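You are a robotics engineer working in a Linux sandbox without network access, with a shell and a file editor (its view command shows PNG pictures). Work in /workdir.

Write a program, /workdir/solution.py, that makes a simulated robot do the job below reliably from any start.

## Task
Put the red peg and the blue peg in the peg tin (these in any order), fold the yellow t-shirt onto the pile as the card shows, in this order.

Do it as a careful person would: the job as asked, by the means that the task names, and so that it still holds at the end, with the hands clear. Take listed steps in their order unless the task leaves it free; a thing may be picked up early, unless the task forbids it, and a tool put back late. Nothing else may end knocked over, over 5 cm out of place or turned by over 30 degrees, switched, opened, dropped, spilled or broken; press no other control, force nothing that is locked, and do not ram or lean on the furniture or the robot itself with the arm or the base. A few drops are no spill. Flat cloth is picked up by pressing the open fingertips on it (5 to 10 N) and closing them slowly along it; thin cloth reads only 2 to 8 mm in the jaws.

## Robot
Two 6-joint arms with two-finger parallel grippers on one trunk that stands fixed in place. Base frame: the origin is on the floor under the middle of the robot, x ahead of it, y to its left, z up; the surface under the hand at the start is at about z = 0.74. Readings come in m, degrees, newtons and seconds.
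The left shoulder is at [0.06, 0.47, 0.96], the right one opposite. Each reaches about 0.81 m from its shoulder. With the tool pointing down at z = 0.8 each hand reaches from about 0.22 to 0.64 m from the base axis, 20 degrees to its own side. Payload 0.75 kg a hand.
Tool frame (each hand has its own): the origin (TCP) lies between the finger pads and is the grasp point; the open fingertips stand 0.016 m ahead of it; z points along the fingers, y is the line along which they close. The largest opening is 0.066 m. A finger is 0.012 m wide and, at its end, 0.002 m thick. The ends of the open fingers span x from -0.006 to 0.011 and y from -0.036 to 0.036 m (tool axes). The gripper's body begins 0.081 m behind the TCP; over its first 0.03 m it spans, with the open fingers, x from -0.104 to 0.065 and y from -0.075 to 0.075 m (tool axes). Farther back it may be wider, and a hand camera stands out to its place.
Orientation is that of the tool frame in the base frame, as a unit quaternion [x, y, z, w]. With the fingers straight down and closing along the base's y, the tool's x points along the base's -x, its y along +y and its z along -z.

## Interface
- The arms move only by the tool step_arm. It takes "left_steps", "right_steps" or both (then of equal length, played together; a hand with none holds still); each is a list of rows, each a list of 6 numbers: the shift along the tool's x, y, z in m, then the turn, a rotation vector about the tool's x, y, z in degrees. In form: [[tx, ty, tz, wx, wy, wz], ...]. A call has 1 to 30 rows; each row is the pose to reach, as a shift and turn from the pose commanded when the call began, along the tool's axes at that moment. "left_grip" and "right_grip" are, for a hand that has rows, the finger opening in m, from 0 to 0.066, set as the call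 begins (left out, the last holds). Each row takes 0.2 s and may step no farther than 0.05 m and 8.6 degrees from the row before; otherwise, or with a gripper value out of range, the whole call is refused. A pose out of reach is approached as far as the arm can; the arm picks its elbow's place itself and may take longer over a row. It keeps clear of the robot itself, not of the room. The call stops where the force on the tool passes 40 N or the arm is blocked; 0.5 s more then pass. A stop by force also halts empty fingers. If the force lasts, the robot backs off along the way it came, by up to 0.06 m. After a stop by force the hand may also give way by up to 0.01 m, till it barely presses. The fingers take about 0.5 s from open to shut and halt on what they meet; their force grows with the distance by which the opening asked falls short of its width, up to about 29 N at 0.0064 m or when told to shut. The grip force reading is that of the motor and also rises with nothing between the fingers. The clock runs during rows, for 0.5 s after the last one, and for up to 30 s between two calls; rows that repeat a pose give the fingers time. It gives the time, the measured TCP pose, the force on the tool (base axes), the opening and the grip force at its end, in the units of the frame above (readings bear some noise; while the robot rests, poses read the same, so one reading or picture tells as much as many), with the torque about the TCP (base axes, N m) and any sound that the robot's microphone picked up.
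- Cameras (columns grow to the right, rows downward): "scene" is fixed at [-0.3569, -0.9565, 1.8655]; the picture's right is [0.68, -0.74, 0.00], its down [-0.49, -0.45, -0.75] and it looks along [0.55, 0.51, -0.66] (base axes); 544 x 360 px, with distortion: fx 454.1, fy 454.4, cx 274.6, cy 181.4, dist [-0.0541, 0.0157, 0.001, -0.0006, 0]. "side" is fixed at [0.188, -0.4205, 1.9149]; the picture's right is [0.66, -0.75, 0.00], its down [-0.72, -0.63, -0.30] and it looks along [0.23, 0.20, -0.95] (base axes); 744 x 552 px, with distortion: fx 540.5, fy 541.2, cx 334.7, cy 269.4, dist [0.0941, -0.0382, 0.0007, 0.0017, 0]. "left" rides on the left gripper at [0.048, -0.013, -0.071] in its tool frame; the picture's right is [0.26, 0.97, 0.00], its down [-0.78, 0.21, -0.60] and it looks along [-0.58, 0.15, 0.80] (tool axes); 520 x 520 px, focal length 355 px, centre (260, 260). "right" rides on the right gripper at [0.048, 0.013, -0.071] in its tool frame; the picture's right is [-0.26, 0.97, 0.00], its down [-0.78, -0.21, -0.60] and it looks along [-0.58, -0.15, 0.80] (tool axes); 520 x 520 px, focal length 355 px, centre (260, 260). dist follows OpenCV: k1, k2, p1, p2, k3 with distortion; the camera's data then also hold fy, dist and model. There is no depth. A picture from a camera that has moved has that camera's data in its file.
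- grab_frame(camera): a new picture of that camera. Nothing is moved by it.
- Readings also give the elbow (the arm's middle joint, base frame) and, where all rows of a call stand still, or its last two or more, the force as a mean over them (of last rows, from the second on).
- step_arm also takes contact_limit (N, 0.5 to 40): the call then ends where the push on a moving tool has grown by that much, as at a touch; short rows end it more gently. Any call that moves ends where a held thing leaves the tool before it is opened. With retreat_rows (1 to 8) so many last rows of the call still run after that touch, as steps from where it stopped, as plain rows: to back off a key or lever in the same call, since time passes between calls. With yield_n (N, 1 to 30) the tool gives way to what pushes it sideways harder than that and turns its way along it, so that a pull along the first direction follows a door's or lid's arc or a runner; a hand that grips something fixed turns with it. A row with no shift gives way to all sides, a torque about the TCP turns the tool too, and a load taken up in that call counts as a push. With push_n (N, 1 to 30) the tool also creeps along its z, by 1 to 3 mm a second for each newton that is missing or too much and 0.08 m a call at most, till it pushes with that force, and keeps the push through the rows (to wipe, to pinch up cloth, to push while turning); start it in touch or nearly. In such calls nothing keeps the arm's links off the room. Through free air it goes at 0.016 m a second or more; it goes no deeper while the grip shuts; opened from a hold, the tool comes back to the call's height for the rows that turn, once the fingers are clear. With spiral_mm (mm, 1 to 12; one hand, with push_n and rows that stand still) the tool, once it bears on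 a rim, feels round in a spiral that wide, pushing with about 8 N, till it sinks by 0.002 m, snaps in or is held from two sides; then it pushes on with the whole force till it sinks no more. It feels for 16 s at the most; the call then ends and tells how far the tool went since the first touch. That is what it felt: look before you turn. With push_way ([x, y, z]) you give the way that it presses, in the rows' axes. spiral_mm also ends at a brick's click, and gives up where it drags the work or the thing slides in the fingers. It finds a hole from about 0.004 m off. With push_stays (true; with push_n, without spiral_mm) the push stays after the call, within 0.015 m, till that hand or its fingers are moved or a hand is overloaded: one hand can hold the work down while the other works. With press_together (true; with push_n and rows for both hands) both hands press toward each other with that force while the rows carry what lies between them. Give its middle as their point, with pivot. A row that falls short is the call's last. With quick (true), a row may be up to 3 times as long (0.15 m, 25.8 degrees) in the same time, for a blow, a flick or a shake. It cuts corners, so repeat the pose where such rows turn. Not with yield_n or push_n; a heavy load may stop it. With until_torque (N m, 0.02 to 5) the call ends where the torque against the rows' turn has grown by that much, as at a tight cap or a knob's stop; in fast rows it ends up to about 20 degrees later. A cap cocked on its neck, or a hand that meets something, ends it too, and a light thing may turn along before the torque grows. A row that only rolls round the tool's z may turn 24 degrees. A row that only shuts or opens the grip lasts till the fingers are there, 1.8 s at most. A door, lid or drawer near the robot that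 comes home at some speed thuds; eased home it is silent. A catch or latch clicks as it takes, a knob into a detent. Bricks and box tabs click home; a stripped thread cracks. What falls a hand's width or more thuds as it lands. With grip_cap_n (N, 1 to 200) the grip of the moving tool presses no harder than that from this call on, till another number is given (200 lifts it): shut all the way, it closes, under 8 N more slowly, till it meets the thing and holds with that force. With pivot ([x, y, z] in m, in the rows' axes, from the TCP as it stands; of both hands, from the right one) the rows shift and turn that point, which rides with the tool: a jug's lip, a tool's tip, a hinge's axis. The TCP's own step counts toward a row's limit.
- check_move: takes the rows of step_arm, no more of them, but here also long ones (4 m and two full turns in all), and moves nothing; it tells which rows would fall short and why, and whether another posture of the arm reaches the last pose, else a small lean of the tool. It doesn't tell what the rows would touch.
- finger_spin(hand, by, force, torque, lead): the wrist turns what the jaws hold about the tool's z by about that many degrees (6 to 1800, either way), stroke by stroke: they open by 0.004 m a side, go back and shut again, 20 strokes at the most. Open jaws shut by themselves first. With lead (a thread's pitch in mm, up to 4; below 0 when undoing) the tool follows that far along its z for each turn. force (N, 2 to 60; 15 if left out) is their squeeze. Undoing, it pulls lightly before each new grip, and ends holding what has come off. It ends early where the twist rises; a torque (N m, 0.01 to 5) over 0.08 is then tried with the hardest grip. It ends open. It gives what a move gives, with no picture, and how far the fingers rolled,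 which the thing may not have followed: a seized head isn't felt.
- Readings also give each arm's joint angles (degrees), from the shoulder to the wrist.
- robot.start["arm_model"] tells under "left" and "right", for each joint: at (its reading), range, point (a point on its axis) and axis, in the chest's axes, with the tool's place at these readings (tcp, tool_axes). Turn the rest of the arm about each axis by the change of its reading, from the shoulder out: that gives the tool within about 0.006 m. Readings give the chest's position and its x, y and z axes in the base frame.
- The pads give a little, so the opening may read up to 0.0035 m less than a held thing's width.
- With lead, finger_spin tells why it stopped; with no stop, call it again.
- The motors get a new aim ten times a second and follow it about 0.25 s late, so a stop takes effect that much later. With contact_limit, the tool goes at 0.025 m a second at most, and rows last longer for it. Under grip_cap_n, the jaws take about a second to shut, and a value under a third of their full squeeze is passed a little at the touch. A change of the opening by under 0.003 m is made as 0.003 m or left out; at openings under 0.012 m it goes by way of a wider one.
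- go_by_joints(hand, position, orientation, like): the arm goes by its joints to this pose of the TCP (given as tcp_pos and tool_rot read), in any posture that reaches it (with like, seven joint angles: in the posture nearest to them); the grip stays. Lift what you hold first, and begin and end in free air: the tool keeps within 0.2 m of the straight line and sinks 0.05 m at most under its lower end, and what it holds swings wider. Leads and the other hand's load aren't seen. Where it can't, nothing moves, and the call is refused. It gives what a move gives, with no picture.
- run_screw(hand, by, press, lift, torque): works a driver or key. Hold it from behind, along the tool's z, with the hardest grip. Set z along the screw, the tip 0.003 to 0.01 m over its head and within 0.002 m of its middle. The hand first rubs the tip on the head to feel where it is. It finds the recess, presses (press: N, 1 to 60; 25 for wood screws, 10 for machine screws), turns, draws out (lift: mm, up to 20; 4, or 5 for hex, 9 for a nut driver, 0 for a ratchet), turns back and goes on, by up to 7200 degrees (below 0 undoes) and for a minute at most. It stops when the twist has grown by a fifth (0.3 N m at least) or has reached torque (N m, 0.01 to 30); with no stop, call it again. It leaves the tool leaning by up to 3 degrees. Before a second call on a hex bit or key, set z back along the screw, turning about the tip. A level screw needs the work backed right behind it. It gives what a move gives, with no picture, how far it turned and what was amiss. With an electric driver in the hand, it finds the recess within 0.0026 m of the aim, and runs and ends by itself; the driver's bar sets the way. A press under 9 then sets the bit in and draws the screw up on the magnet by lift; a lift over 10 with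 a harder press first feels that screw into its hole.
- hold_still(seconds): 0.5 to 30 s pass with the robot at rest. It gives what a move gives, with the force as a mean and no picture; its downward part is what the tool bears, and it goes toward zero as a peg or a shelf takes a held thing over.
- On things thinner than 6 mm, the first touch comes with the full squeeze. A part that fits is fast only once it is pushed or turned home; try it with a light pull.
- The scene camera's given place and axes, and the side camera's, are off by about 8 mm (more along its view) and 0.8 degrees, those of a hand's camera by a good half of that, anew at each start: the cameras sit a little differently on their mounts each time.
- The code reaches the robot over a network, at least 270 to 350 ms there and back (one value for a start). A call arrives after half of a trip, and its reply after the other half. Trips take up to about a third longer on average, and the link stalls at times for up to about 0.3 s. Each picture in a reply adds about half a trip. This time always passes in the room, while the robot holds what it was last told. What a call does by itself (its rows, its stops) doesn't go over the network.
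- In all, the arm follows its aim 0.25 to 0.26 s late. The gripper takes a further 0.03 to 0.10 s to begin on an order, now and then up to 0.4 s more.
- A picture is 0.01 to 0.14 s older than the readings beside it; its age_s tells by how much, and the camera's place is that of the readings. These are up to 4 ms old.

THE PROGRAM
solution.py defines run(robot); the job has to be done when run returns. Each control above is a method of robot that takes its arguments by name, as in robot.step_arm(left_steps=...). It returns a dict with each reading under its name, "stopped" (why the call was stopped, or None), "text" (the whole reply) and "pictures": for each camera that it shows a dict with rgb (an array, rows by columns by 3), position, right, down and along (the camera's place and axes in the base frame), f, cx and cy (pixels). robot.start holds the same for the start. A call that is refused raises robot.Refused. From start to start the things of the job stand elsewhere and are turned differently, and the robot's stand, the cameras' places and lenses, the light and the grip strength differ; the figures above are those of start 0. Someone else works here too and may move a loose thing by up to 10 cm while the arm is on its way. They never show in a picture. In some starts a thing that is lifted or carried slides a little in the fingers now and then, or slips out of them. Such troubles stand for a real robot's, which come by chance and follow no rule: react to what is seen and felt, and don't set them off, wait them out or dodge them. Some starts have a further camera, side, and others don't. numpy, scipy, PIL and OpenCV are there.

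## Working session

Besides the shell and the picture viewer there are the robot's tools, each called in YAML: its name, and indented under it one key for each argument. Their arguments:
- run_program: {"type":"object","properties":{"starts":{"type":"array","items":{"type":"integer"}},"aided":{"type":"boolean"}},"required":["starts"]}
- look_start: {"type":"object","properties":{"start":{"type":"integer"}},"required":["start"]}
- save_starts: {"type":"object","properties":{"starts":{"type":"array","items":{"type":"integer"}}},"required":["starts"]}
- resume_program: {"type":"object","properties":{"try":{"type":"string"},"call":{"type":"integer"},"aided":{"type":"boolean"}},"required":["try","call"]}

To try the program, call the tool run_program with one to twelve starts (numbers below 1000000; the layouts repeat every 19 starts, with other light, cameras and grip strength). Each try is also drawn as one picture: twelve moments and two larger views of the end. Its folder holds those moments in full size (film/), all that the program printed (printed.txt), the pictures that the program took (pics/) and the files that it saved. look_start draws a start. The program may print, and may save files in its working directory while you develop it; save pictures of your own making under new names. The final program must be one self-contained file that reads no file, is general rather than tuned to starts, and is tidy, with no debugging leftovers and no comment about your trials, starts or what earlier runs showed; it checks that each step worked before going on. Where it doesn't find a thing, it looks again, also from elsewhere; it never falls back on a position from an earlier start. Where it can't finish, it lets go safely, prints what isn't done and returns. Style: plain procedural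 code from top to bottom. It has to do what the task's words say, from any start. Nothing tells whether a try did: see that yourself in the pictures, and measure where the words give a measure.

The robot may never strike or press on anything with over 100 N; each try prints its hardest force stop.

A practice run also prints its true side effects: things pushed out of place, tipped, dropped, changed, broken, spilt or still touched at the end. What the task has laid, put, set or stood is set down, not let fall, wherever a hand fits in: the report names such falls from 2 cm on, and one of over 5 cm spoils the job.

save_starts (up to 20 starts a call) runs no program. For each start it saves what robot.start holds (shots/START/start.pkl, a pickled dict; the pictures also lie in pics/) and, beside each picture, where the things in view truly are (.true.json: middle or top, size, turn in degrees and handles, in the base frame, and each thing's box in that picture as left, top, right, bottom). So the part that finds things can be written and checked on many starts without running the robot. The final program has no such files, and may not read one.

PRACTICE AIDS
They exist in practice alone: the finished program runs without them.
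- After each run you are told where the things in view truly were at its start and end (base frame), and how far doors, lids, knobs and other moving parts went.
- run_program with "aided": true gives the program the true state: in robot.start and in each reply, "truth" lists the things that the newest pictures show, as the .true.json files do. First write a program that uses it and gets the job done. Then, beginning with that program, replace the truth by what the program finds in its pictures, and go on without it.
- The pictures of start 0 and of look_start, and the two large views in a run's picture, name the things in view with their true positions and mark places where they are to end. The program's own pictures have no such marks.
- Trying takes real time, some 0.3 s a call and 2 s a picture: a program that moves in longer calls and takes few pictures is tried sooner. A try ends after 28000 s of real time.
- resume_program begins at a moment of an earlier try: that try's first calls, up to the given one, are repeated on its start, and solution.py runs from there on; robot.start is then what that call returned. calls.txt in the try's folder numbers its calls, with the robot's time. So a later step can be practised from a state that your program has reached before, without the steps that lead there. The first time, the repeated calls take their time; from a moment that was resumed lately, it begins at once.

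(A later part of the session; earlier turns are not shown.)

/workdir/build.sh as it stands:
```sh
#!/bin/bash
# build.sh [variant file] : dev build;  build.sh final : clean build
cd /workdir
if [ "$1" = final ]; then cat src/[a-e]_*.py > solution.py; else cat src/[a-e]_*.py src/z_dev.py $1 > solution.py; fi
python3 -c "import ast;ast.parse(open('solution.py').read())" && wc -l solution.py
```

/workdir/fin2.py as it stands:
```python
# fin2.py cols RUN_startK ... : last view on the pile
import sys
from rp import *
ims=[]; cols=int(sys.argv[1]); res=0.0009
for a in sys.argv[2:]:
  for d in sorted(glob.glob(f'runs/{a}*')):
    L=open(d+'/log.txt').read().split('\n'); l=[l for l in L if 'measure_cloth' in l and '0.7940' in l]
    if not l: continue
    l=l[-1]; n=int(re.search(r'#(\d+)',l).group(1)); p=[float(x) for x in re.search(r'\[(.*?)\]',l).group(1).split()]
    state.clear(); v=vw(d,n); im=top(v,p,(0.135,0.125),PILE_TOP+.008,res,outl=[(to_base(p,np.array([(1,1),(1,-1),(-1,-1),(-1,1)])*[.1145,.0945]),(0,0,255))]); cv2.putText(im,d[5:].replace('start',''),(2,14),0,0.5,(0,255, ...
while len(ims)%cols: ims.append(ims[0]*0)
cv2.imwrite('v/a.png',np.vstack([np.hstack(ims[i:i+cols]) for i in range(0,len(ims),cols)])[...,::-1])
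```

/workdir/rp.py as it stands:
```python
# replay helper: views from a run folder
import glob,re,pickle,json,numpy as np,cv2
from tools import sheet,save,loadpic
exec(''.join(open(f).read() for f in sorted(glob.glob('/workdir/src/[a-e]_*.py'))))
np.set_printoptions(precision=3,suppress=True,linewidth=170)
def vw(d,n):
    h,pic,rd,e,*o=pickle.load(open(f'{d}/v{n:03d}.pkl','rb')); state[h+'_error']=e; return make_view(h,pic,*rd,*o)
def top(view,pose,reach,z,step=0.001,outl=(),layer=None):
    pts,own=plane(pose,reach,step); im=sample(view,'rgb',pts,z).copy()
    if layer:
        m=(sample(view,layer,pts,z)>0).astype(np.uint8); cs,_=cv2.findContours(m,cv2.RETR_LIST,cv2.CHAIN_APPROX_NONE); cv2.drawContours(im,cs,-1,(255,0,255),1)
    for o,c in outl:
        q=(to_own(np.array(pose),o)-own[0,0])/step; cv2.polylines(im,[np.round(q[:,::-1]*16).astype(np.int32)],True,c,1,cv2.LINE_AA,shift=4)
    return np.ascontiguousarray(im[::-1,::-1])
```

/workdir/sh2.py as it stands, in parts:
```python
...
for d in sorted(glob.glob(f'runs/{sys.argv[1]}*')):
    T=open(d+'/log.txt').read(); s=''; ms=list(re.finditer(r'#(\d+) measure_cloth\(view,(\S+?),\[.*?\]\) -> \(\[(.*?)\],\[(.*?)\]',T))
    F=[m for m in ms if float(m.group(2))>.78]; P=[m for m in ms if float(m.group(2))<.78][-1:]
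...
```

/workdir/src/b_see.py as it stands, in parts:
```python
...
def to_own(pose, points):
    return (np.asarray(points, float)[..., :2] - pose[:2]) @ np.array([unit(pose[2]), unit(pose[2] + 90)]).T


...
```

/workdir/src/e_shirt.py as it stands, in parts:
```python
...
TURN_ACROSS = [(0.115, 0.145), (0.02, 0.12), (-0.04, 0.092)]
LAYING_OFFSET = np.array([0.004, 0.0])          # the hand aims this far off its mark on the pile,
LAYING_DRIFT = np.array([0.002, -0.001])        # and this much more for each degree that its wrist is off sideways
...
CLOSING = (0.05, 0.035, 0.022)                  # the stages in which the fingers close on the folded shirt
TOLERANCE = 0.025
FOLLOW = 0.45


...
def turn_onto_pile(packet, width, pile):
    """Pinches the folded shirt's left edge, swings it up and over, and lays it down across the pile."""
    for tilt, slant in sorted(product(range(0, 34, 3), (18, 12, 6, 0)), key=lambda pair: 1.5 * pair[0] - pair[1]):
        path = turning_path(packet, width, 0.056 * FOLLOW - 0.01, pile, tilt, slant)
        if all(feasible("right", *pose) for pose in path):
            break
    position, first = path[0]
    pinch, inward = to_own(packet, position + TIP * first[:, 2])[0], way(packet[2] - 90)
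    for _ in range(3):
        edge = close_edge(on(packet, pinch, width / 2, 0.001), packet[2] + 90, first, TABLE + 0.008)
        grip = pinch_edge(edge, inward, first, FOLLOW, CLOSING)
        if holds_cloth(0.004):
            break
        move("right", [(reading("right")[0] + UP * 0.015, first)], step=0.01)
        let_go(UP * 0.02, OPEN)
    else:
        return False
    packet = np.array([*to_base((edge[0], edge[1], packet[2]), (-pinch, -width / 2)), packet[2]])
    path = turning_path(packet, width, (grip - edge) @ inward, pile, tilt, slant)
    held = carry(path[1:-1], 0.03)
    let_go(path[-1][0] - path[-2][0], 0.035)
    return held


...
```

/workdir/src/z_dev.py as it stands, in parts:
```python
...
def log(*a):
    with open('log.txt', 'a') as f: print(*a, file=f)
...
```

```bash
cd /workdir; python3 - <<'E'
import cv2,glob,numpy as np
rows=[]
for d in ['runs/065_start1333','runs/065_start1415','runs/064_start1333']:
    fs=sorted(glob.glob(d+'/o*_final.png'))[:2]+sorted(glob.glob(d+'/pics/*right.png'))[-2:]
    ims=[cv2.resize(cv2.imread(f),(400,440)) for f in fs]
    while len(ims)<4: ims.append(ims[0]*0)
    rows.append(np.hstack(ims))
cv2.imwrite('v/a.png',np.vstack(rows))
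E
grep -n -A28 "find_pile" runs/065_start1333/log.txt | tail -45 | cut -c1-170
```

```text
29-      mv t=42.4 #25 p=[ 0.5506 -0.4354  0.8554] d=[-3  2 -1] F=[-10.8, -0.9, 1.1] gap=0.066  
30-42.4 #26 find_sleeve(view,[  0.333  -0.162 -14.242],-1,range(-18, 19, 3)) -> [  0.323  -0.169 -16.998]
31-      mv t=44.5 #27 p=[ 0.5532 -0.4727  0.7897] d=[2 3 4] F=[1.6, -0.4, 3.4] gap=0.04  
32-      mv t=45.7 #28 p=[ 0.5529 -0.4729  0.7717] d=[2 3 4] F=[1.9, -0.7, 2.9] gap=0.04  
33-      mv t=47.2 #29 p=[ 0.5525 -0.4728  0.7577] d=[3 5 6] F=[2.8, 0.3, 6.5] gap=0.0399  
34-      mv t=48.2 #30 p=[ 0.553  -0.4729  0.7574] d=[4 5 8] F=[-1.8, -0.1, 9.4] gap=0.0398  
35-48.2 #30 press([ 0.551 -0.476  0.756],#,6) -> [-0.001 -0.002 -0.007]
36-      mv t=49.9 #31 p=[ 0.567  -0.467   0.7574] d=[ 4 -4  8] F=[-10.4, -1.2, 11.4] gap=0.0396  
37-      mv t=51.8 #32 p=[ 0.5677 -0.46    0.758 ] d=[4 3 9] F=[-5.5, -0.6, 10.9] gap=0.0036  
38-      mv t=56.2 #33 p=[ 0.6121 -0.2573  0.7622] d=[ -1   0 -11] F=[20.3, 7.1, -2.8] gap=0.0033  
39-      mv t=57.8 #34 p=[ 0.612  -0.2268  0.7772] d=[0 0 0] F=[-18.2, -7.3, 1.4] gap=0.0203  
40-      mv t=59.1 #35 p=[ 0.6104 -0.2276  0.8157] d=[ -2   0 -11] F=[-7.4, -3.3, -1.8] gap=0.0203  
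41-59.1 #35 fold_sleeve([ 0.303 -0.289  2.758],-1) -> True
42-      mv t=61.9 #36 p=[ 0.3941 -0.2038  1.1106] d=[  3   2 -10] F=[0.5, 0.3, -4.6] gap=0.0655  
43-61.9 #37 find_shirt(view,-0.0400) -> [ 0.301 -0.291  1.739]
--
119:175.1 #105 find_pile(view) -> [ 0.515 -0.676 28.08 ]
120-      mv t=178.8 #106 p=[ 0.3744 -0.3742  0.824 ] d=[1 1 3] F=[1.6, 0.3, 3.5] gap=0.066  
121-178.8 #107 edge_offset(view,[ 0.369 -0.366  0.741],119.3968,0.7480) -> 0.0120
122-      mv t=180.3 #108 p=[ 0.3731 -0.3705  0.8007] d=[2 1 3] F=[2.0, 1.3, 3.5] gap=0.066  
123-      mv t=181.6 #109 p=[ 0.3736 -0.3704  0.7828] d=[2 1 3] F=[1.3, 1.1, 3.4] gap=0.066  
124-      mv t=183.0 #110 p=[ 0.3727 -0.3708  0.7696] d=[3 2 4] F=[1.4, 2.0, 3.7] gap=0.066  
125-      mv t=184.1 #111 p=[ 0.3722 -0.3711  0.7665] d=[2 1 4] F=[0.1, 0.9, 7.1] gap=0.0658  
126-184.1 #111 press([ 0.371 -0.372  0.767],#,5.5000) -> [-0.001 -0.001 -0.004]
127-      mv t=185.6 #112 p=[ 0.3705 -0.3713  0.7636] d=[1 0 3] F=[-3.3, -2.2, 7.8] gap=0.0495  
128-      mv t=187.2 #113 p=[ 0.3707 -0.3697  0.7608] d=[1 1 3] F=[-0.8, 0.0, 5.3] gap=0.0343  
129-      mv t=188.3 #114 p=[ 0.3708 -0.3703  0.7594] d=[2 0 4] F=[-1.8, 0.0, 7.8] gap=0.0203  
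130-      mv t=189.8 #115 p=[ 0.3718 -0.3705  0.7593] d=[ 3 -1  7] F=[-4.9, -2.8, 15.0] gap=0.0067  
131-189.8 #115 pinch_edge([ 0.364 -0.356  0.741],[ 0.491 -0.871  0.   ],#,0.4500,(0.0500,0.0350,0.0220)) -> [ 0.372 -0.371  0.741]
132-      mv t=195.0 #116 p=[ 0.5543 -0.7261  0.8112] d=[ 0  7 -5] F=[-13.2, 7.7, 2.7] gap=0.0066  
133-      mv t=196.9 #117 p=[ 0.5699 -0.756   0.8186] d=[ 0  6 -7] F=[-15.5, 10.7, 1.0] gap=0.0347  
134-      mv t=198.3 #118 p=[ 0.57   -0.7573  0.8681] d=[ 0  5 -8] F=[-14.6, 9.4, -0.4] gap=0.0347  
135-198.3 #118 turn_onto_pile([ 0.407 -0.438 29.397],0.1626,[ 0.515 -0.676 28.08 ]) -> True
136-TURN 3 6
137-      mv t=200.3 #119 p=[ 0.4879 -0.6634  1.0401] d=[  4  -2 -14] F=[15.4, -4.6, 3.6] gap=0.0655  
138-FINAL [ 9. -2.] -1.5 [235. 177.] 0.825 askew 12
139-200.3 #120 measure_cloth(view,0.7940,[ 0.515 -0.676 28.08 ]) -> ([ 0.524 -0.673 26.58 ],[0.235 0.177],#)
140-      mv t=204.2 #121 p=[ 0.4892 -0.6852  0.8602] d=[ -1   4 -11] F=[8.6, -4.7, -0.5] gap=0.0655  
141-      mv t=205.4 #122 p=[ 0.4953 -0.7017  0.8556] d=[-2  4 -6] F=[-8.5, 5.3, 0.0] gap=0.0655  
142-      mv t=206.7 #123 p=[ 0.5032 -0.7138  0.838 ] d=[-3  5 -5] F=[-9.1, 5.3, 1.8] gap=0.0655  
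143-      mv t=208.0 #124 p=[ 0.5151 -0.733   0.83  ] d=[-1  5 -6] F=[-10.2, 6.6, 0.6] gap=0.0655  
144-      mv t=209.8 #125 p=[ 0.5376 -0.777   0.8308] d=[ 0  5 -6] F=[-13.3, 8.5, 0.3] gap=0.0655  
145-      mv t=211.2 #126 p=[ 0.5437 -0.7907  0.8696] d=[-1  5 -8] F=[-15.1, 11.0, -2.2] gap=0.0655  
146-      mv t=213.1 #127 p=[ 0.5138 -0.6716  0.8574] d=[ -1   4 -14] F=[11.9, -4.9, -2.5] gap=0.0655  
147-      mv t=214.4 #128 p=[ 0.5202 -0.6885  0.8606] d=[-2  4 -4] F=[-10.0, 5.3, 0.4] gap=0.0655  
```

View /workdir/v/a.png

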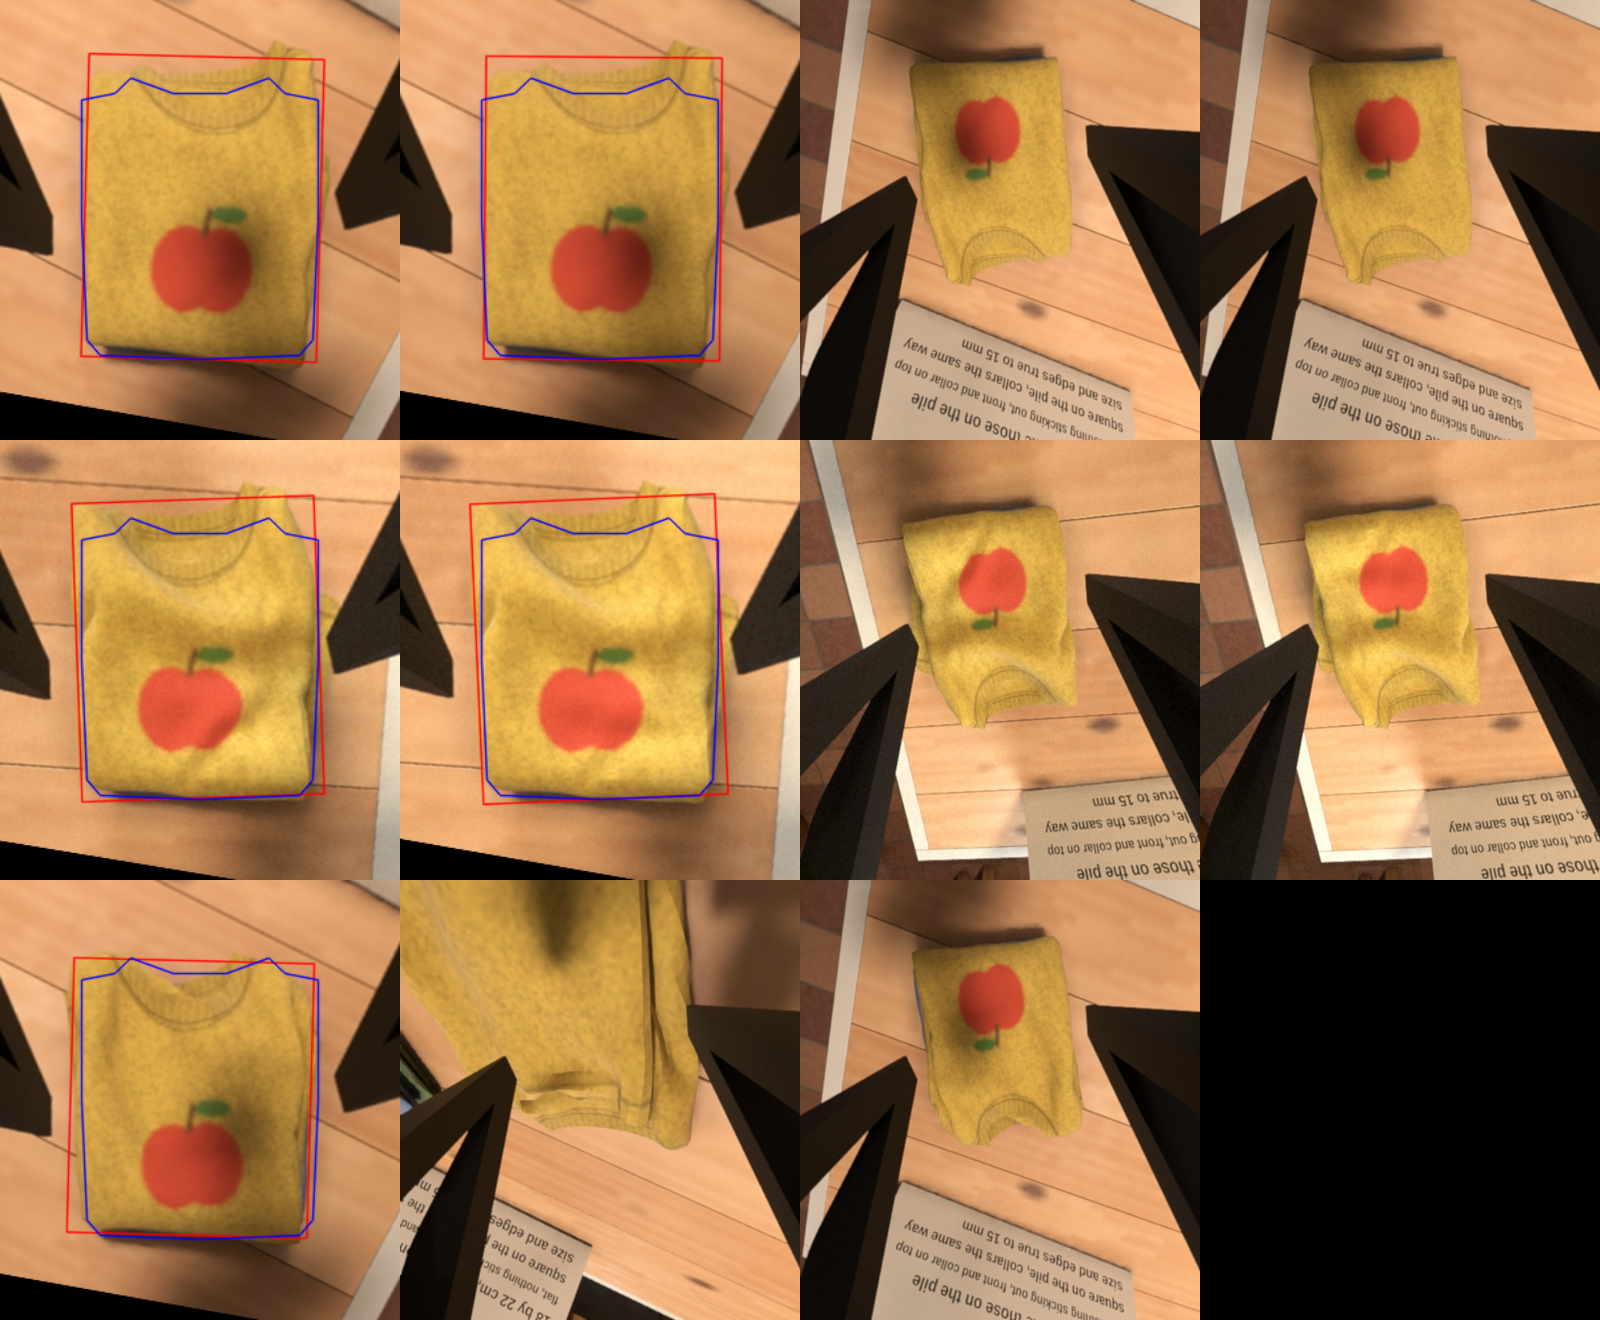

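```bash
cd /workdir; python3 - <<'E'
from rp import *
for d in sorted(glob.glob('runs/065*'))+sorted(glob.glob('runs/064*')):
    fs=sorted(glob.glob(d+'/t*.pkl'))
    if not fs: continue
    T=pickle.load(open(fs[-1],'rb'))
    y=[t for t in T if t['name']=='yellow t-shirt'][0]
    if d.endswith('065_start1333'):
        for t in T: print(t)
    print(d[5:],y.get('size'))
E
```

```text
{'name': 'red peg', 'centre': [0.315, -0.003, 0.748], 'size': [0.09, 0.016, 0.016], 'yaw': -79.0, 'tilt': 0, 'foot_top_z': [0.74, 0.756]}
{'name': 'wash tin', 'top': [0.495, 0.07, 0.744], 'size': [0.134, 0.064], 'yaw': -90.0}
{'name': 'blue peg', 'centre': [0.382, 0.029, 0.748], 'size': [0.09, 0.016, 0.016], 'yaw': -129.0, 'tilt': 0, 'foot_top_z': [0.74, 0.756]}
{'name': 'yellow t-shirt', 'centre': [0.516, -0.669, 0.794], 'corners': [[0.391, -0.638, 0.798], [0.456, -0.787, 0.797], [0.66, -0.683, 0.811], [0.588, -0.539, 0.778]], 'top_z': 0.817, 'own_corners': [[0.568, -0.589, 0.787], [0.58, -0.654, 0.79], [0.54, -0.59, 0.792], [0.589, -0.696, 0.798]], 'lies_open': 0.29, 'neck': [0.631, -0.62, 0.775]}
{'name': 'folded blue t-shirt', 'centre': [0.517, -0.669, 0.771], 'size': [0.189, 0.229, 0.021], 'yaw': -63.0, 'tilt': 0, 'foot_top_z': [0.761, 0.782]}
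{'name': 'folded green t-shirt', 'centre': [0.524, -0.664, 0.75], 'size': [0.189, 0.229, 0.021], 'yaw': -66.0, 'tilt': 0, 'foot_top_z': [0.738, 0.762]}
{'name': 'folding card', 'centre': [0.864, -0.546, 0.873], 'size': [0.42, 0.193, 0.265], 'yaw': -93.0, 'tilt': 0, 'foot_top_z': [0.74, 1.005]}
065_start1333 None
065_start1338 None
065_start1354 None
065_start1362 None
065_start1373 None
065_start1392 None
065_start1404 None
065_start1406 None
065_start1408 None
065_start1410 None
065_start1415 None
065_start1423 None
064_start1333 None
064_start1338 None
064_start1354 None
064_start1362 None
064_start1373 None
064_start1392 None
064_start1404 None
064_start1406 None
064_start1408 None
064_start1410 None
064_start1415 None
064_start1423 None
```

```bash
cd /workdir; python3 - <<'E'
from rp import *
for d in sorted(glob.glob('runs/065*'))+sorted(glob.glob('runs/064*'))+sorted(glob.glob('runs/057*')):
    fs=sorted(glob.glob(d+'/t*.pkl'))
    if not fs: continue
    T=pickle.load(open(fs[-1],'rb'))
    y=[t for t in T if t['name']=='yellow t-shirt'][0]
    b=[t for t in T if t['name'].startswith('folded') ]; b=max(b,key=lambda t:t['centre'][2])
    h=(b['yaw']+90+90)%180-90
    p=np.array([*b['centre'][:2],h])
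    c=np.array(y['corners']); q=to_own(p,c)*1000
    L=open(d+'/log.txt').read()
    s=[np.linalg.norm(q[i]-q[(i+1)%4]).round() for i in range(4)]
    print(d[5:],re.findall(r'TURN (\d+ \d+)',L),'u',q[:,0].min().round(),q[:,0].max().round(),'v',q[:,1].min().round(),q[:,1].max().round(),'sides',np.array(s).astype(int),'neck',(to_own(p,np.array(y['neck']))*1000).round(),y['neck'][2])
E
```

```text
065_start1333 ['3 6'] u -108.0 122.0 v -77.0 85.0 sides [163 229 161 220] neck [124.  -8.] 0.775
065_start1338 ['0 18'] u -111.0 109.0 v -105.0 82.0 sides [203 188 202 159] neck [113.  -7.] 0.783
065_start1354 ['0 18'] u -98.0 109.0 v -102.0 87.0 sides [153 208 188 191] neck [118.  -4.] 0.782
065_start1362 ['0 6'] u -110.0 90.0 v -102.0 84.0 sides [167 197 186 188] neck [105.  -3.] 0.783
065_start1373 ['0 18'] u -97.0 113.0 v -94.0 88.0 sides [166 209 182 203] neck [120.  -4.] 0.777
065_start1392 ['0 18'] u -104.0 106.0 v -89.0 89.0 sides [155 210 178 196] neck [113.  -1.] 0.783
065_start1404 ['0 18'] u -120.0 85.0 v -109.0 77.0 sides [160 199 186 198] neck [99. -2.] 0.783
065_start1406 ['0 18'] u -107.0 99.0 v -85.0 92.0 sides [206 178 200 156] neck [104.   6.] 0.783
065_start1408 ['0 18'] u -108.0 111.0 v -85.0 82.0 sides [211 167 206 153] neck [113.  -6.] 0.783
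065_start1410 ['0 18'] u -114.0 95.0 v -105.0 81.0 sides [198 187 195 157] neck [106.  -8.] 0.783
065_start1415 ['6 0'] u -110.0 117.0 v -72.0 95.0 sides [155 228 152 212] neck [114.  16.] 0.783
065_start1423 ['0 18'] u -120.0 82.0 v -104.0 85.0 sides [152 197 189 203] neck [94. -5.] 0.783
064_start1333 ['3 6'] u -107.0 108.0 v -67.0 102.0 sides [150 215 157 203] neck [91. 22.] 0.783
064_start1338 ['0 18'] u -112.0 100.0 v -103.0 76.0 sides [212 161 202 159] neck [ 92. -55.] 0.785
064_start1354 ['0 18'] u -104.0 111.0 v -83.0 100.0 sides [160 215 184 187] neck [108.  13.] 0.783
064_start1362 ['0 6'] u -112.0 110.0 v -70.0 92.0 sides [158 222 158 210] neck [108.  -2.] 0.783
064_start1373 ['0 18'] u -100.0 102.0 v -86.0 110.0 sides [164 204 195 190] neck [113.  -1.] 0.788
064_start1392 ['0 18'] u -114.0 117.0 v -89.0 92.0 sides [154 231 184 183] neck [110.   1.] 0.783
064_start1404 ['0 18'] u -131.0 87.0 v -98.0 62.0 sides [152 202 153 206] neck [ 87. -18.] 0.791
064_start1406 ['0 18'] u -116.0 105.0 v -79.0 102.0 sides [222 181 192 157] neck [110.  21.] 0.783
064_start1408 ['0 18'] u -117.0 107.0 v -80.0 90.0 sides [219 170 203 160] neck [113.  -0.] 0.783
064_start1410 ['0 18'] u -100.0 111.0 v -105.0 88.0 sides [176 186 212 154] neck [107. -13.] 0.783
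064_start1415 ['3 0'] u -114.0 102.0 v -76.0 105.0 sides [127 211 182 205] neck [102.  26.] 0.783
064_start1423 ['0 18'] u -114.0 93.0 v -101.0 75.0 sides [150 190 166 203] neck [89.  8.] 0.783
```

```bash
cd /workdir; python3 - <<'E'
from rp import *
for d in sorted(glob.glob('runs/065*'))+sorted(glob.glob('runs/064*'))+sorted(glob.glob('runs/063*'))+sorted(glob.glob('runs/058*')):
    T=open(d+'/log.txt').read()
    ms=list(re.finditer(r'#(\d+) measure_cloth\(view,(\S+?),\[.*?\]\) -> \(\[(.*?)\],\[(.*?)\]',T))
    F=[m for m in ms if float(m.group(2))>.78]; P=[m for m in ms if float(m.group(2))<.78][-1:]
    if not F: continue
    fin=[re.sub(r' +',' ',l[6:]) for l in T.split('\n') if l.startswith('FINAL')]
    print(d[5:],int(d.split('start')[1])%19,re.findall(r'TURN (\d+ \d+)',T),'packet',P[0].group(4),'first',fin[0])
E
```

```text
065_start1333 3 ['3 6'] packet 0.241 0.163 first [ 9. -2.] -1.5 [235. 177.] 0.825 askew 12
065_start1338 8 ['0 18'] packet 0.233 0.163 first [ 1. -11.] -4.0 [219. 182.] 0.934 askew 19
065_start1354 5 ['0 18'] packet 0.224 0.168 first [ 9. -9.] -1.0 [208. 179.] 0.951 askew 11
065_start1362 13 ['0 6'] packet 0.229 0.16  first [ 0. -23.] 6.5 [217. 183.] 0.83 askew 36
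065_start1373 5 ['0 18'] packet 0.229 0.167 first [ 7. -8.] 0.0 [215. 180.] 0.957 askew 8
065_start1392 5 ['0 18'] packet 0.223 0.16  first [ 6. -10.] 2.5 [214. 172.] 0.939 askew 15
065_start1404 17 ['0 18'] packet 0.234 0.164 first [ 2. -26.] -1.5 [222. 182.] 0.822 askew 29
065_start1406 0 ['0 18'] packet 0.222 0.161 first [-1. -6.] 1.5 [216. 181.] 0.832 askew 9
065_start1408 2 ['0 18'] packet 0.236 0.155 first [ 5. -7.] -3.5 [221. 186.] 0.936 askew 14
065_start1410 4 ['0 18'] packet 0.226 0.16  first [ -2. -14.] -2.0 [220. 178.] 0.827 askew 18
065_start1415 9 ['6 0'] packet 0.24  0.163 first [9. 2.] 2.0 [231. 182.] 0.832 askew 12
065_start1423 17 ['0 18'] packet 0.234 0.158 first [ -2. -18.] -1.5 [221. 175.] 0.82 askew 21
064_start1333 3 ['3 6'] packet 0.228 0.161 first [2. 7.] -1.5 [213. 181.] 0.817 askew 10
064_start1338 8 ['0 18'] packet 0.238 0.166 first [ 3. -9.] -4.5 [223. 190.] 0.9 askew 18
064_start1354 5 ['0 18'] packet 0.223 0.169 first [5. 1.] 1.5 [209. 188.] 0.84 askew 7
064_start1362 13 ['0 6'] packet 0.231 0.168 first [3. 7.] -1.5 [222. 178.] 0.851 askew 10
064_start1373 5 ['0 18'] packet 0.225 0.165 first [4. 3.] -3.5 [212. 194.] 0.935 askew 10
064_start1392 5 ['0 18'] packet 0.236 0.168 first [ -6. -20.] 16.5 [219. 191.] 0.889 askew 54
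064_start1404 17 ['0 18'] packet 0.229 0.162 first [ -2. -32.] -5.0 [219. 156.] 0.87 askew 42
064_start1406 0 ['0 18'] packet 0.232 0.164 first [1. 6.] 0.5 [223. 176.] 0.848 askew 7
064_start1408 2 ['0 18'] packet 0.233 0.162 first [3. 0.] -4.0 [224. 178.] 0.848 askew 9
064_start1410 4 ['0 18'] packet 0.232 0.166 first [ 2. -1.] -6.0 [220. 185.] 0.846 askew 13
064_start1415 9 ['3 0'] packet 0.233 0.165 first [-4. -5.] 9.0 [226. 184.] 0.799 askew 23
064_start1423 17 ['0 18'] packet 0.234 0.163 first [ -5. -15.] 1.5 [219. 178.] 0.804 askew 18
063_start1402 15 ['3 18'] packet 0.23  0.174 first [8. 4.] -3.0 [221. 187.] 0.815 askew 13
063_start1403 16 ['0 18'] packet 0.245 0.173 first [-3. 13.] 3.5 [225. 201.] 0.905 askew 19
063_start1404 17 ['0 18'] packet 0.228 0.16  first [-3. -4.] 1.0 [224. 195.] 0.784 askew 6
063_start1405 18 ['0 0'] packet 0.228 0.172 first [-1. -1.] -1.5 [218. 182.] 0.945 askew 4
063_start1406 0 ['0 18'] packet 0.229 0.163 first [ 1. -1.] 2.5 [223. 186.] 0.832 askew 6
063_start1407 1 ['0 18'] packet 0.229 0.164 first [-5. 4.] -1.5 [224. 176.] 0.948 askew 7
063_start1408 2 ['0 18'] packet 0.237 0.16  first [-0. 9.] -2.5 [226. 197.] 0.842 askew 13
063_start1410 4 ['0 18'] packet 0.235 0.159 first [-3. 6.] -4.0 [219. 184.] 0.916 askew 14
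063_start1412 6 ['0 0'] packet 0.234 0.16  first [0. 3.] 0.0 [216. 187.] 0.9 askew 3
063_start1415 9 ['6 0'] packet 0.236 0.16  first [2. 3.] -3.5 [225. 186.] 0.836 askew 10
063_start1416 10 ['0 18'] packet 0.234 0.172 first [ 0. -4.] -5.5 [221. 185.] 0.834 askew 15
063_start1423 17 ['0 18'] packet 0.238 0.161 first [ -0. -13.] -1.0 [232. 177.] 0.839 askew 15
058_start1349 0 ['0 18'] packet 0.225 0.171 first [2. 4.] 0.0 [222. 181.] 0.853 askew 4
058_start1350 1 ['0 18'] packet 0.235 0.167 first [3. 3.] -2.0 [221. 178.] 0.864 askew 7
058_start1354 5 ['0 18'] packet 0.231 0.161 first [6. 6.] -1.5 [215. 186.] 0.837 askew 8
058_start1359 10 ['0 18'] packet 0.235 0.162 first [4. 5.] -8.5 [221. 183.] 0.848 askew 22
058_start1361 12 ['0 18'] packet 0.224 0.156 first [ 4. -4.] -0.5 [213. 167.] 0.827 askew 5
058_start1362 13 ['0 6'] packet 0.233 0.161 first [5. 5.] -4.0 [220. 193.] 0.822 askew 13
058_start1363 14 ['0 18'] packet 0.231 0.165 first [10. 12.] -7.5 [214. 177.] 0.816 askew 27
058_start1364 15 ['3 18'] packet 0.236 0.178 first [ 4. -3.] 1.5 [225. 190.] 0.945 askew 7
058_start1367 18 ['0 0'] packet 0.233 0.174 first [ 7. 13.] -4.5 [218. 185.] 0.953 askew 22
058_start1373 5 ['0 18'] packet 0.227 0.163 first [5. 0.] 3.5 [216. 187.] 0.94 askew 11
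058_start1392 5 ['0 18'] packet 0.239 0.16  first [-2. -2.] 6.5 [226. 182.] 0.934 askew 15
```

```bash
cd /workdir; python3 - <<'E'
s=open('src/e_shirt.py').read()
s=s.replace('FOLLOW = 0.45\n','')
s=s.replace('0.056 * FOLLOW - 0.01','0.015').replace('first, FOLLOW, CLOSING)','first, 0.45, CLOSING)')
s=s.replace('LAYING_OFFSET = np.array([0.004, 0.0])          #','LAYING_OFFSET = np.array([0.002, 0.011])        #')
open('src/e_shirt.py','w').write(s)
E
grep -n "FOLLOW\|LAYING_OFFSET =" src/*.py; ./build.sh
```

```text
src/e_shirt.py:17:LAYING_OFFSET = np.array([0.002, 0.011])        # the hand aims this far off its mark on the pile,
1226 solution.py
```

run_program:
  starts: [1426,1428,1430,1431,1433,1434,1435,1438,1439,1440,1442,1443]

```text
start 1426: the program ran to its end; ended at 347 s after 214 calls; force stops 0; side effects: none; picture: runs/066_start1426/film.png
truly, at the start (base frame, m): red peg middle [0.322, 0.294, 0.748], turned -81.0 degrees; wash tin top [0.445, 0.22, 0.744], turned -90.0 degrees; blue peg middle [0.41, 0.106, 0.748], turned 21.0 degrees; yellow t-shirt middle [0.481, -0.129, 0.742], its own corners (two of the hem, then the upper outer ends) [[0.259, -0.308, 0.742], [0.241, 0.025, 0.742], [0.583, 0.129, 0.743], [0.609, -0.376, 0.743]], the middle of its top edge [0.684, -0.119, 0.742], 100% lying open; peg tin middle [0.445, 0.22, 0.757], turned -90.0 degrees
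truly, at the end (base frame, m): red peg middle [0.425, 0.221, 0.752], turned -89.0 degrees; wash tin top [0.443, 0.221, 0.744], turned -90.0 degrees; blue peg middle [0.455, 0.22, 0.752], turned 91.0 degrees; yellow t-shirt middle [0.376, -0.522, 0.795], its own corners (two of the hem, then the upper outer ends) [[0.45, -0.531, 0.79], [0.454, -0.53, 0.796], [0.437, -0.495, 0.795], [0.424, -0.575, 0.796]], the middle of its top edge [0.497, -0.522, 0.783], 26% lying open; folded blue t-shirt middle [0.393, -0.514, 0.771], turned -94.0 degrees; folded green t-shirt middle [0.403, -0.515, 0.75], turned -97.0 degrees; peg tin middle [0.443, 0.221, 0.757], turned -90.0 degrees
Done.

start 1428: the program ran to its end; ended at 322 s after 197 calls; force stops 0; side effects: none; picture: runs/066_start1428/film.png
truly, at the start (base frame, m): red peg middle [0.315, -0.003, 0.748], turned -79.0 degrees; wash tin top [0.495, 0.07, 0.744], turned -90.0 degrees; blue peg middle [0.382, 0.029, 0.748], turned -129.0 degrees; yellow t-shirt middle [0.531, -0.28, 0.742], its own corners (two of the hem, then the upper outer ends) [[0.309, -0.458, 0.742], [0.291, -0.126, 0.742], [0.633, -0.022, 0.743], [0.659, -0.526, 0.743]], the middle of its top edge [0.734, -0.269, 0.742], 100% lying open; peg tin middle [0.495, 0.07, 0.757], turned -90.0 degrees; folded blue t-shirt middle [0.517, -0.669, 0.771], turned -63.0 degrees; folded green t-shirt middle [0.524, -0.664, 0.75], turned -66.0 degrees
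truly, at the end (base frame, m): red peg middle [0.506, 0.071, 0.752], turned -90.0 degrees; wash tin top [0.487, 0.07, 0.744], turned -90.0 degrees; blue peg middle [0.477, 0.073, 0.752], turned -94.0 degrees; yellow t-shirt middle [0.513, -0.663, 0.795], its own corners (two of the hem, then the upper outer ends) [[0.561, -0.556, 0.785], [0.58, -0.638, 0.79], [0.531, -0.592, 0.79], [0.581, -0.692, 0.798]], the middle of its top edge [0.619, -0.605, 0.779], 28% lying open; folded blue t-shirt middle [0.517, -0.669, 0.771], turned -63.0 degrees; folded green t-shirt middle [0.524, -0.664, 0.75], turned -66.0 degrees
Done.

start 1430: the program ran to its end; ended at 347 s after 218 calls; force stops 2, the hardest at 54 N; side effects: none; picture: runs/066_start1430/film.png
truly, at the start (base frame, m): red peg middle [0.276, 0.146, 0.748], turned -151.0 degrees; wash tin top [0.395, 0.02, 0.744], turned -90.0 degrees; blue peg middle [0.255, -0.077, 0.748], turned 26.0 degrees; yellow t-shirt middle [0.431, -0.33, 0.742], its own corners (two of the hem, then the upper outer ends) [[0.209, -0.508, 0.742], [0.191, -0.176, 0.742], [0.533, -0.072, 0.743], [0.559, -0.576, 0.743]], the middle of its top edge [0.634, -0.319, 0.742], 100% lying open; peg tin middle [0.395, 0.02, 0.757], turned -90.0 degrees
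truly, at the end (base frame, m): red peg middle [0.413, 0.018, 0.752], turned -90.0 degrees; wash tin top [0.39, 0.021, 0.744], turned -91.0 degrees; blue peg middle [0.376, 0.02, 0.752], turned 87.0 degrees; yellow t-shirt middle [0.362, -0.733, 0.795], its own corners (two of the hem, then the upper outer ends) [[0.433, -0.63, 0.79], [0.43, -0.709, 0.788], [0.395, -0.662, 0.791], [0.421, -0.771, 0.796]], the middle of its top edge [0.47, -0.689, 0.783], 27% lying open; folded blue t-shirt middle [0.367, -0.737, 0.771], turned -72.0 degrees; folded green t-shirt middle [0.376, -0.726, 0.75], turned -75.0 degrees
Done.

start 1431: the program ran to its end; ended at 326 s after 194 calls; force stops 0; side effects: none; picture: runs/066_start1431/film.png
truly, at the start (base frame, m): red peg middle [0.369, 0.117, 0.748], turned -80.0 degrees; wash tin top [0.455, 0.08, 0.744], turned 83.0 degrees; blue peg middle [0.317, 0.175, 0.748], turned -79.0 degrees; yellow t-shirt middle [0.531, -0.28, 0.742], its own corners (two of the hem, then the upper outer ends) [[0.309, -0.458, 0.742], [0.291, -0.126, 0.742], [0.633, -0.022, 0.743], [0.659, -0.526, 0.743]], the middle of its top edge [0.734, -0.269, 0.742], 100% lying open; peg tin middle [0.455, 0.08, 0.757], turned 83.0 degrees
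truly, at the end (base frame, m): red peg middle [0.434, 0.086, 0.752], turned -94.0 degrees; wash tin top [0.454, 0.08, 0.744], turned 83.0 degrees; blue peg middle [0.466, 0.081, 0.752], turned -95.0 degrees; yellow t-shirt middle [0.534, -0.702, 0.796], its own corners (two of the hem, then the upper outer ends) [[0.607, -0.709, 0.789], [0.61, -0.699, 0.798], [0.593, -0.665, 0.798], [0.593, -0.744, 0.798]], the middle of its top edge [0.654, -0.675, 0.783], 27% lying open; folded blue t-shirt middle [0.545, -0.689, 0.771], turned -85.0 degrees; folded green t-shirt middle [0.557, -0.682, 0.75], turned -88.0 degrees
Done.

start 1433: the program ran to its end; ended at 355 s after 221 calls; force stops 0; side effects: none; picture: runs/066_start1433/film.png
truly, at the start (base frame, m): red peg middle [0.464, 0.157, 0.748], turned 82.0 degrees; wash tin top [0.352, 0.241, 0.744], turned -9.0 degrees; blue peg middle [0.302, 0.011, 0.748], turned -4.0 degrees; yellow t-shirt middle [0.481, -0.23, 0.742], its own corners (two of the hem, then the upper outer ends) [[0.259, -0.408, 0.742], [0.241, -0.076, 0.742], [0.583, 0.028, 0.743], [0.609, -0.476, 0.743]], the middle of its top edge [0.684, -0.219, 0.742], 100% lying open; peg tin middle [0.352, 0.241, 0.757], turned -9.0 degrees
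truly, at the end (base frame, m): red peg middle [0.359, 0.251, 0.752], turned 171.0 degrees; wash tin top [0.352, 0.24, 0.744], turned -9.0 degrees; blue peg middle [0.353, 0.222, 0.752], turned -9.0 degrees; yellow t-shirt middle [0.378, -0.609, 0.796], its own corners (two of the hem, then the upper outer ends) [[0.424, -0.671, 0.79], [0.444, -0.651, 0.799], [0.449, -0.616, 0.791], [0.401, -0.672, 0.8]], the middle of its top edge [0.49, -0.64, 0.783], 27% lying open; folded blue t-shirt middle [0.397, -0.605, 0.771], turned -116.0 degrees; folded green t-shirt middle [0.406, -0.601, 0.75], turned -119.0 degrees; peg tin middle [0.352, 0.24, 0.757], turned -9.0 degrees
Done.

start 1434: the program ran to its end; ended at 329 s after 195 calls; force stops 0; side effects: none; picture: runs/066_start1434/film.png
truly, at the start (base frame, m): red peg middle [0.388, 0.013, 0.748], turned 99.0 degrees; wash tin top [0.495, 0.02, 0.744], turned -90.0 degrees; blue peg middle [0.402, 0.18, 0.748], turned -90.0 degrees; yellow t-shirt middle [0.531, -0.33, 0.742], its own corners (two of the hem, then the upper outer ends) [[0.309, -0.508, 0.742], [0.291, -0.176, 0.742], [0.633, -0.072, 0.743], [0.659, -0.576, 0.743]], the middle of its top edge [0.734, -0.319, 0.742], 100% lying open; peg tin middle [0.495, 0.02, 0.757], turned -90.0 degrees
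truly, at the end (base frame, m): red peg middle [0.474, 0.022, 0.752], turned 96.0 degrees; wash tin top [0.49, 0.022, 0.744], turned -88.0 degrees; blue peg middle [0.506, 0.026, 0.752], turned -91.0 degrees; yellow t-shirt middle [0.51, -0.752, 0.794], its own corners (two of the hem, then the upper outer ends) [[0.581, -0.773, 0.79], [0.583, -0.767, 0.794], [0.567, -0.704, 0.787], [0.564, -0.78, 0.799]], the middle of its top edge [0.631, -0.729, 0.783], 29% lying open
Done.

start 1435: the program ran to its end; ended at 330 s after 204 calls; force stops 0; side effects: none; picture: runs/066_start1435/film.png
truly, at the start (base frame, m): red peg middle [0.363, 0.332, 0.748], turned -107.0 degrees; wash tin top [0.445, 0.17, 0.744], turned -90.0 degrees; blue peg middle [0.348, 0.129, 0.748], turned -96.0 degrees; yellow t-shirt middle [0.481, -0.179, 0.742], its own corners (two of the hem, then the upper outer ends) [[0.259, -0.358, 0.742], [0.241, -0.025, 0.742], [0.583, 0.079, 0.743], [0.609, -0.426, 0.743]], the middle of its top edge [0.684, -0.169, 0.742], 100% lying open; peg tin middle [0.445, 0.17, 0.757], turned -90.0 degrees
truly, at the end (base frame, m): red peg middle [0.464, 0.169, 0.752], turned -91.0 degrees; wash tin top [0.443, 0.171, 0.744], turned -90.0 degrees; blue peg middle [0.43, 0.171, 0.752], turned -89.0 degrees; yellow t-shirt middle [0.475, -0.616, 0.795], its own corners (two of the hem, then the upper outer ends) [[0.554, -0.518, 0.788], [0.55, -0.624, 0.79], [0.517, -0.57, 0.787], [0.53, -0.652, 0.796]], the middle of its top edge [0.592, -0.594, 0.783], 30% lying open; folded blue t-shirt middle [0.481, -0.613, 0.771], turned -77.0 degrees; folded green t-shirt middle [0.492, -0.6, 0.75], turned -79.0 degrees; peg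 tin middle [0.443, 0.171, 0.757], turned -90.0 degrees
Done.

start 1438: the program ran to its end; ended at 338 s after 207 calls; force stops 0; side effects: none; picture: runs/066_start1438/film.png
truly, at the start (base frame, m): red peg middle [0.308, 0.075, 0.748], turned 177.0 degrees; wash tin top [0.445, 0.07, 0.744], turned -90.0 degrees; blue peg middle [0.368, -0.081, 0.748], turned -5.0 degrees; yellow t-shirt middle [0.481, -0.28, 0.742], its own corners (two of the hem, then the upper outer ends) [[0.259, -0.458, 0.742], [0.241, -0.126, 0.742], [0.583, -0.022, 0.743], [0.609, -0.526, 0.743]], the middle of its top edge [0.684, -0.269, 0.742], 100% lying open; peg tin middle [0.445, 0.07, 0.757], turned -90.0 degrees
truly, at the end (base frame, m): red peg middle [0.428, 0.08, 0.752], turned 91.0 degrees; wash tin top [0.445, 0.071, 0.744], turned -90.0 degrees; blue peg middle [0.458, 0.076, 0.752], turned -88.0 degrees; yellow t-shirt middle [0.47, -0.705, 0.796], its own corners (two of the hem, then the upper outer ends) [[0.543, -0.704, 0.789], [0.544, -0.69, 0.795], [0.52, -0.648, 0.791], [0.532, -0.729, 0.797]], the middle of its top edge [0.582, -0.654, 0.783], 28% lying open; folded blue t-shirt middle [0.48, -0.703, 0.771], turned -70.0 degrees; folded green t-shirt middle [0.488, -0.694, 0.75], turned -73.0 degrees
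Done.

start 1439: the program ran to its end; ended at 337 s after 205 calls; force stops 0; side effects: none; picture: runs/066_start1439/film.png
truly, at the start (base frame, m): red peg middle [0.376, 0.231, 0.748], turned 10.0 degrees; wash tin top [0.445, 0.12, 0.744], turned -90.0 degrees; blue peg middle [0.341, 0.0, 0.748], turned -35.0 degrees; yellow t-shirt middle [0.481, -0.23, 0.742], its own corners (two of the hem, then the upper outer ends) [[0.259, -0.408, 0.742], [0.241, -0.076, 0.742], [0.583, 0.028, 0.743], [0.609, -0.476, 0.743]], the middle of its top edge [0.684, -0.219, 0.742], 100% lying open; peg tin middle [0.445, 0.12, 0.757], turned -90.0 degrees
truly, at the end (base frame, m): red peg middle [0.423, 0.118, 0.752], turned 92.0 degrees; wash tin top [0.445, 0.12, 0.744], turned -90.0 degrees; blue peg middle [0.454, 0.125, 0.752], turned -90.0 degrees; yellow t-shirt middle [0.402, -0.652, 0.795], its own corners (two of the hem, then the upper outer ends) [[0.48, -0.621, 0.789], [0.477, -0.659, 0.789], [0.444, -0.587, 0.792], [0.464, -0.687, 0.797]], the middle of its top edge [0.523, -0.632, 0.783], 28% lying open; folded blue t-shirt middle [0.411, -0.657, 0.771], turned -80.0 degrees; folded green t-shirt middle [0.422, -0.645, 0.75], turned -82.0 degrees; peg tin middle [0.445, 0.12, 0.757], turned -90.0 degrees
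Done.

start 1440: the program ran to its end; ended at 318 s after 207 calls; force stops 0; side effects: none; picture: runs/066_start1440/film.png
truly, at the start (base frame, m): red peg middle [0.292, 0.034, 0.748], turned 126.0 degrees; wash tin top [0.445, 0.17, 0.744], turned -90.0 degrees; blue peg middle [0.298, 0.289, 0.748], turned -153.0 degrees; yellow t-shirt middle [0.481, -0.18, 0.742], its own corners (two of the hem, then the upper outer ends) [[0.259, -0.358, 0.742], [0.241, -0.026, 0.742], [0.583, 0.078, 0.743], [0.609, -0.426, 0.743]], the middle of its top edge [0.684, -0.169, 0.742], 100% lying open; peg tin middle [0.445, 0.17, 0.757], turned -90.0 degrees
truly, at the end (base frame, m): red peg middle [0.466, 0.172, 0.752], turned 90.0 degrees; wash tin top [0.442, 0.171, 0.744], turned -90.0 degrees; blue peg middle [0.427, 0.168, 0.752], turned -90.0 degrees; yellow t-shirt middle [0.491, -0.566, 0.798], its own corners (two of the hem, then the upper outer ends) [[0.55, -0.508, 0.798], [0.565, -0.54, 0.798], [0.533, -0.521, 0.798], [0.55, -0.596, 0.8]], the middle of its top edge [0.6, -0.535, 0.783], 25% lying open; folded blue t-shirt middle [0.498, -0.577, 0.771], turned -67.0 degrees; folded green t-shirt middle [0.506, -0.569, 0.75], turned -70.0 degrees; peg tin middle [0.442, 0.171, 0.757], turned -90.0 degrees
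Done.

start 1442: the program ran to its end; ended at 319 s after 200 calls; force stops 0; side effects: none; picture: runs/066_start1442/film.png
truly, at the start (base frame, m): red peg middle [0.328, 0.06, 0.748], turned -82.0 degrees; wash tin top [0.495, 0.12, 0.744], turned -90.0 degrees; blue peg middle [0.392, 0.129, 0.748], turned 123.0 degrees; yellow t-shirt middle [0.531, -0.23, 0.742], its own corners (two of the hem, then the upper outer ends) [[0.309, -0.408, 0.742], [0.291, -0.076, 0.742], [0.633, 0.028, 0.743], [0.659, -0.476, 0.743]], the middle of its top edge [0.734, -0.219, 0.742], 100% lying open; peg tin middle [0.495, 0.12, 0.757], turned -90.0 degrees; folded blue t-shirt middle [0.455, -0.606, 0.771], turned -76.0 degrees; folded green t-shirt middle [0.465, -0.594, 0.75], turned -78.0 degrees
truly, at the end (base frame, m): red peg middle [0.513, 0.122, 0.752], turned -93.0 degrees; wash tin top [0.49, 0.122, 0.744], turned -91.0 degrees; blue peg middle [0.477, 0.124, 0.752], turned 89.0 degrees; yellow t-shirt middle [0.451, -0.619, 0.795], its own corners (two of the hem, then the upper outer ends) [[0.528, -0.615, 0.79], [0.543, -0.623, 0.787], [0.49, -0.557, 0.795], [0.505, -0.661, 0.796]], the middle of its top edge [0.561, -0.583, 0.783], 28% lying open; folded blue t-shirt middle [0.455, -0.606, 0.771], turned -76.0 degrees; folded green t-shirt middle [0.465, -0.594, 0.75], turned -78.0 degrees
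Done.

start 1443: the program ran to its end; ended at 326 s after 200 calls; force stops 0; side effects: none; picture: runs/066_start1443/film.png
truly, at the start (base frame, m): red peg middle [0.46, 0.207, 0.748], turned 180.0 degrees; wash tin top [0.545, 0.07, 0.744], turned -90.0 degrees; blue peg middle [0.437, 0.078, 0.748], turned 42.0 degrees; yellow t-shirt middle [0.581, -0.279, 0.742], its own corners (two of the hem, then the upper outer ends) [[0.359, -0.458, 0.742], [0.341, -0.125, 0.742], [0.683, -0.021, 0.743], [0.709, -0.525, 0.743]], the middle of its top edge [0.784, -0.269, 0.742], 100% lying open; peg tin middle [0.545, 0.07, 0.757], turned -90.0 degrees
truly, at the end (base frame, m): red peg middle [0.522, 0.08, 0.752], turned 88.0 degrees; wash tin top [0.534, 0.074, 0.744], turned -89.0 degrees; blue peg middle [0.554, 0.07, 0.752], turned 87.0 degrees; yellow t-shirt middle [0.505, -0.687, 0.796], its own corners (two of the hem, then the upper outer ends) [[0.586, -0.651, 0.789], [0.586, -0.653, 0.795], [0.538, -0.631, 0.789], [0.573, -0.695, 0.796]], the middle of its top edge [0.593, -0.61, 0.783], 27% lying open; folded blue t-shirt middle [0.509, -0.669, 0.771], turned -61.0 degrees; folded green t-shirt middle [0.515, -0.665, 0.75], turned -64.0 degrees
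Done.
```

```bash
cd /workdir; python3 fin2.py 6 066; python3 pr.py 066; for d in runs/066*; do echo $d $(cat $d/printed.txt) $(grep -h "^FINAL\|^TURN" $d/log.txt | tr -s ' ' | tr '\n' '|'); done
```

```text
066_start1426 stick L R far near [ 8 20 13  7] over pile [0 8 2 2] yaw 4.0
066_start1428 stick L R far near [ 5 13  9 13] over pile [ 6 -3 12 -2] yaw 0.0
066_start1430 stick L R far near [9 6 9 8] over pile [ 8 -7  5 -5] yaw 0.0
066_start1431 stick L R far near [12 10  9  7] over pile [-3  6  5  0] yaw 2.0
066_start1433 stick L R far near [21  8 17  7] over pile [ 1 11  0  7] yaw -1.0
066_start1434 stick L R far near [11 17 13 10] over pile [8 9 8 6] yaw 0.0
066_start1435 stick L R far near [ 3 20 11 19] over pile [ 0 12 11 10] yaw 0.0
066_start1438 stick L R far near [ 6 14 11  5] over pile [6 2 9 2] yaw 0.0
066_start1439 stick L R far near [ 7 10 12  6] over pile [ 5 -2  9  0] yaw -2.0
066_start1440 stick L R far near [ 5 12 10  6] over pile [  7 -12   8 -10] yaw 0.0
066_start1442 stick L R far near [ 3 21 12 11] over pile [-8 17  6  3] yaw 1.0
066_start1443 stick L R far near [15 12 12 12] over pile [ 3 10  7  4] yaw 3.0
[[ 7. 12. 11.  8.  4.  7.  8.  2.]
 [15. 20. 13. 13.  8. 12. 11.  7.]
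 [21. 21. 17. 19.  8. 17. 12. 10.]]
runs/066_start1426 Done. TURN 0 18|FINAL [-4. -3.] -1.0 [222. 183.] 0.817 askew 6|
runs/066_start1428 Done. TURN 0 6|FINAL [7. 7.] -0.5 [223. 179.] 0.935 askew 8|
runs/066_start1430 Done. TURN 0 18|FINAL [4. 7.] -1.5 [215. 180.] 0.838 askew 10|
runs/066_start1431 Done. TURN 3 6|FINAL [-1. -6.] 0.0 [222. 177.] 0.839 askew 6|
runs/066_start1433 Done. TURN 0 18|FINAL [ -6. -15.] 4.5 [226. 179.] 0.919 askew 24|FINAL [ -8. -10.] 3.0 [220. 185.] 0.795 askew 16|
runs/066_start1434 Done. TURN 3 0|FINAL [-3. 1.] 0.0 [224. 191.] 0.92 askew 3|
runs/066_start1435 Done. TURN 0 18|FINAL [ 2. -0.] -4.0 [226. 186.] 0.839 askew 9|
runs/066_start1438 Done. TURN 0 12|FINAL [1. 6.] -1.0 [226. 182.] 0.842 askew 7|
runs/066_start1439 Done. TURN 0 18|FINAL [3. 7.] -1.0 [223. 180.] 0.844 askew 9|
runs/066_start1440 Done. TURN 0 18|FINAL [ 7. 11.] -1.0 [211. 173.] 0.936 askew 13|
runs/066_start1442 Done. TURN 0 18|FINAL [ 0. -7.] -2.5 [221. 185.] 0.836 askew 12|
runs/066_start1443 Done. TURN 3 6|FINAL [-2. -4.] 1.0 [221. 188.] 0.904 askew 6|
```

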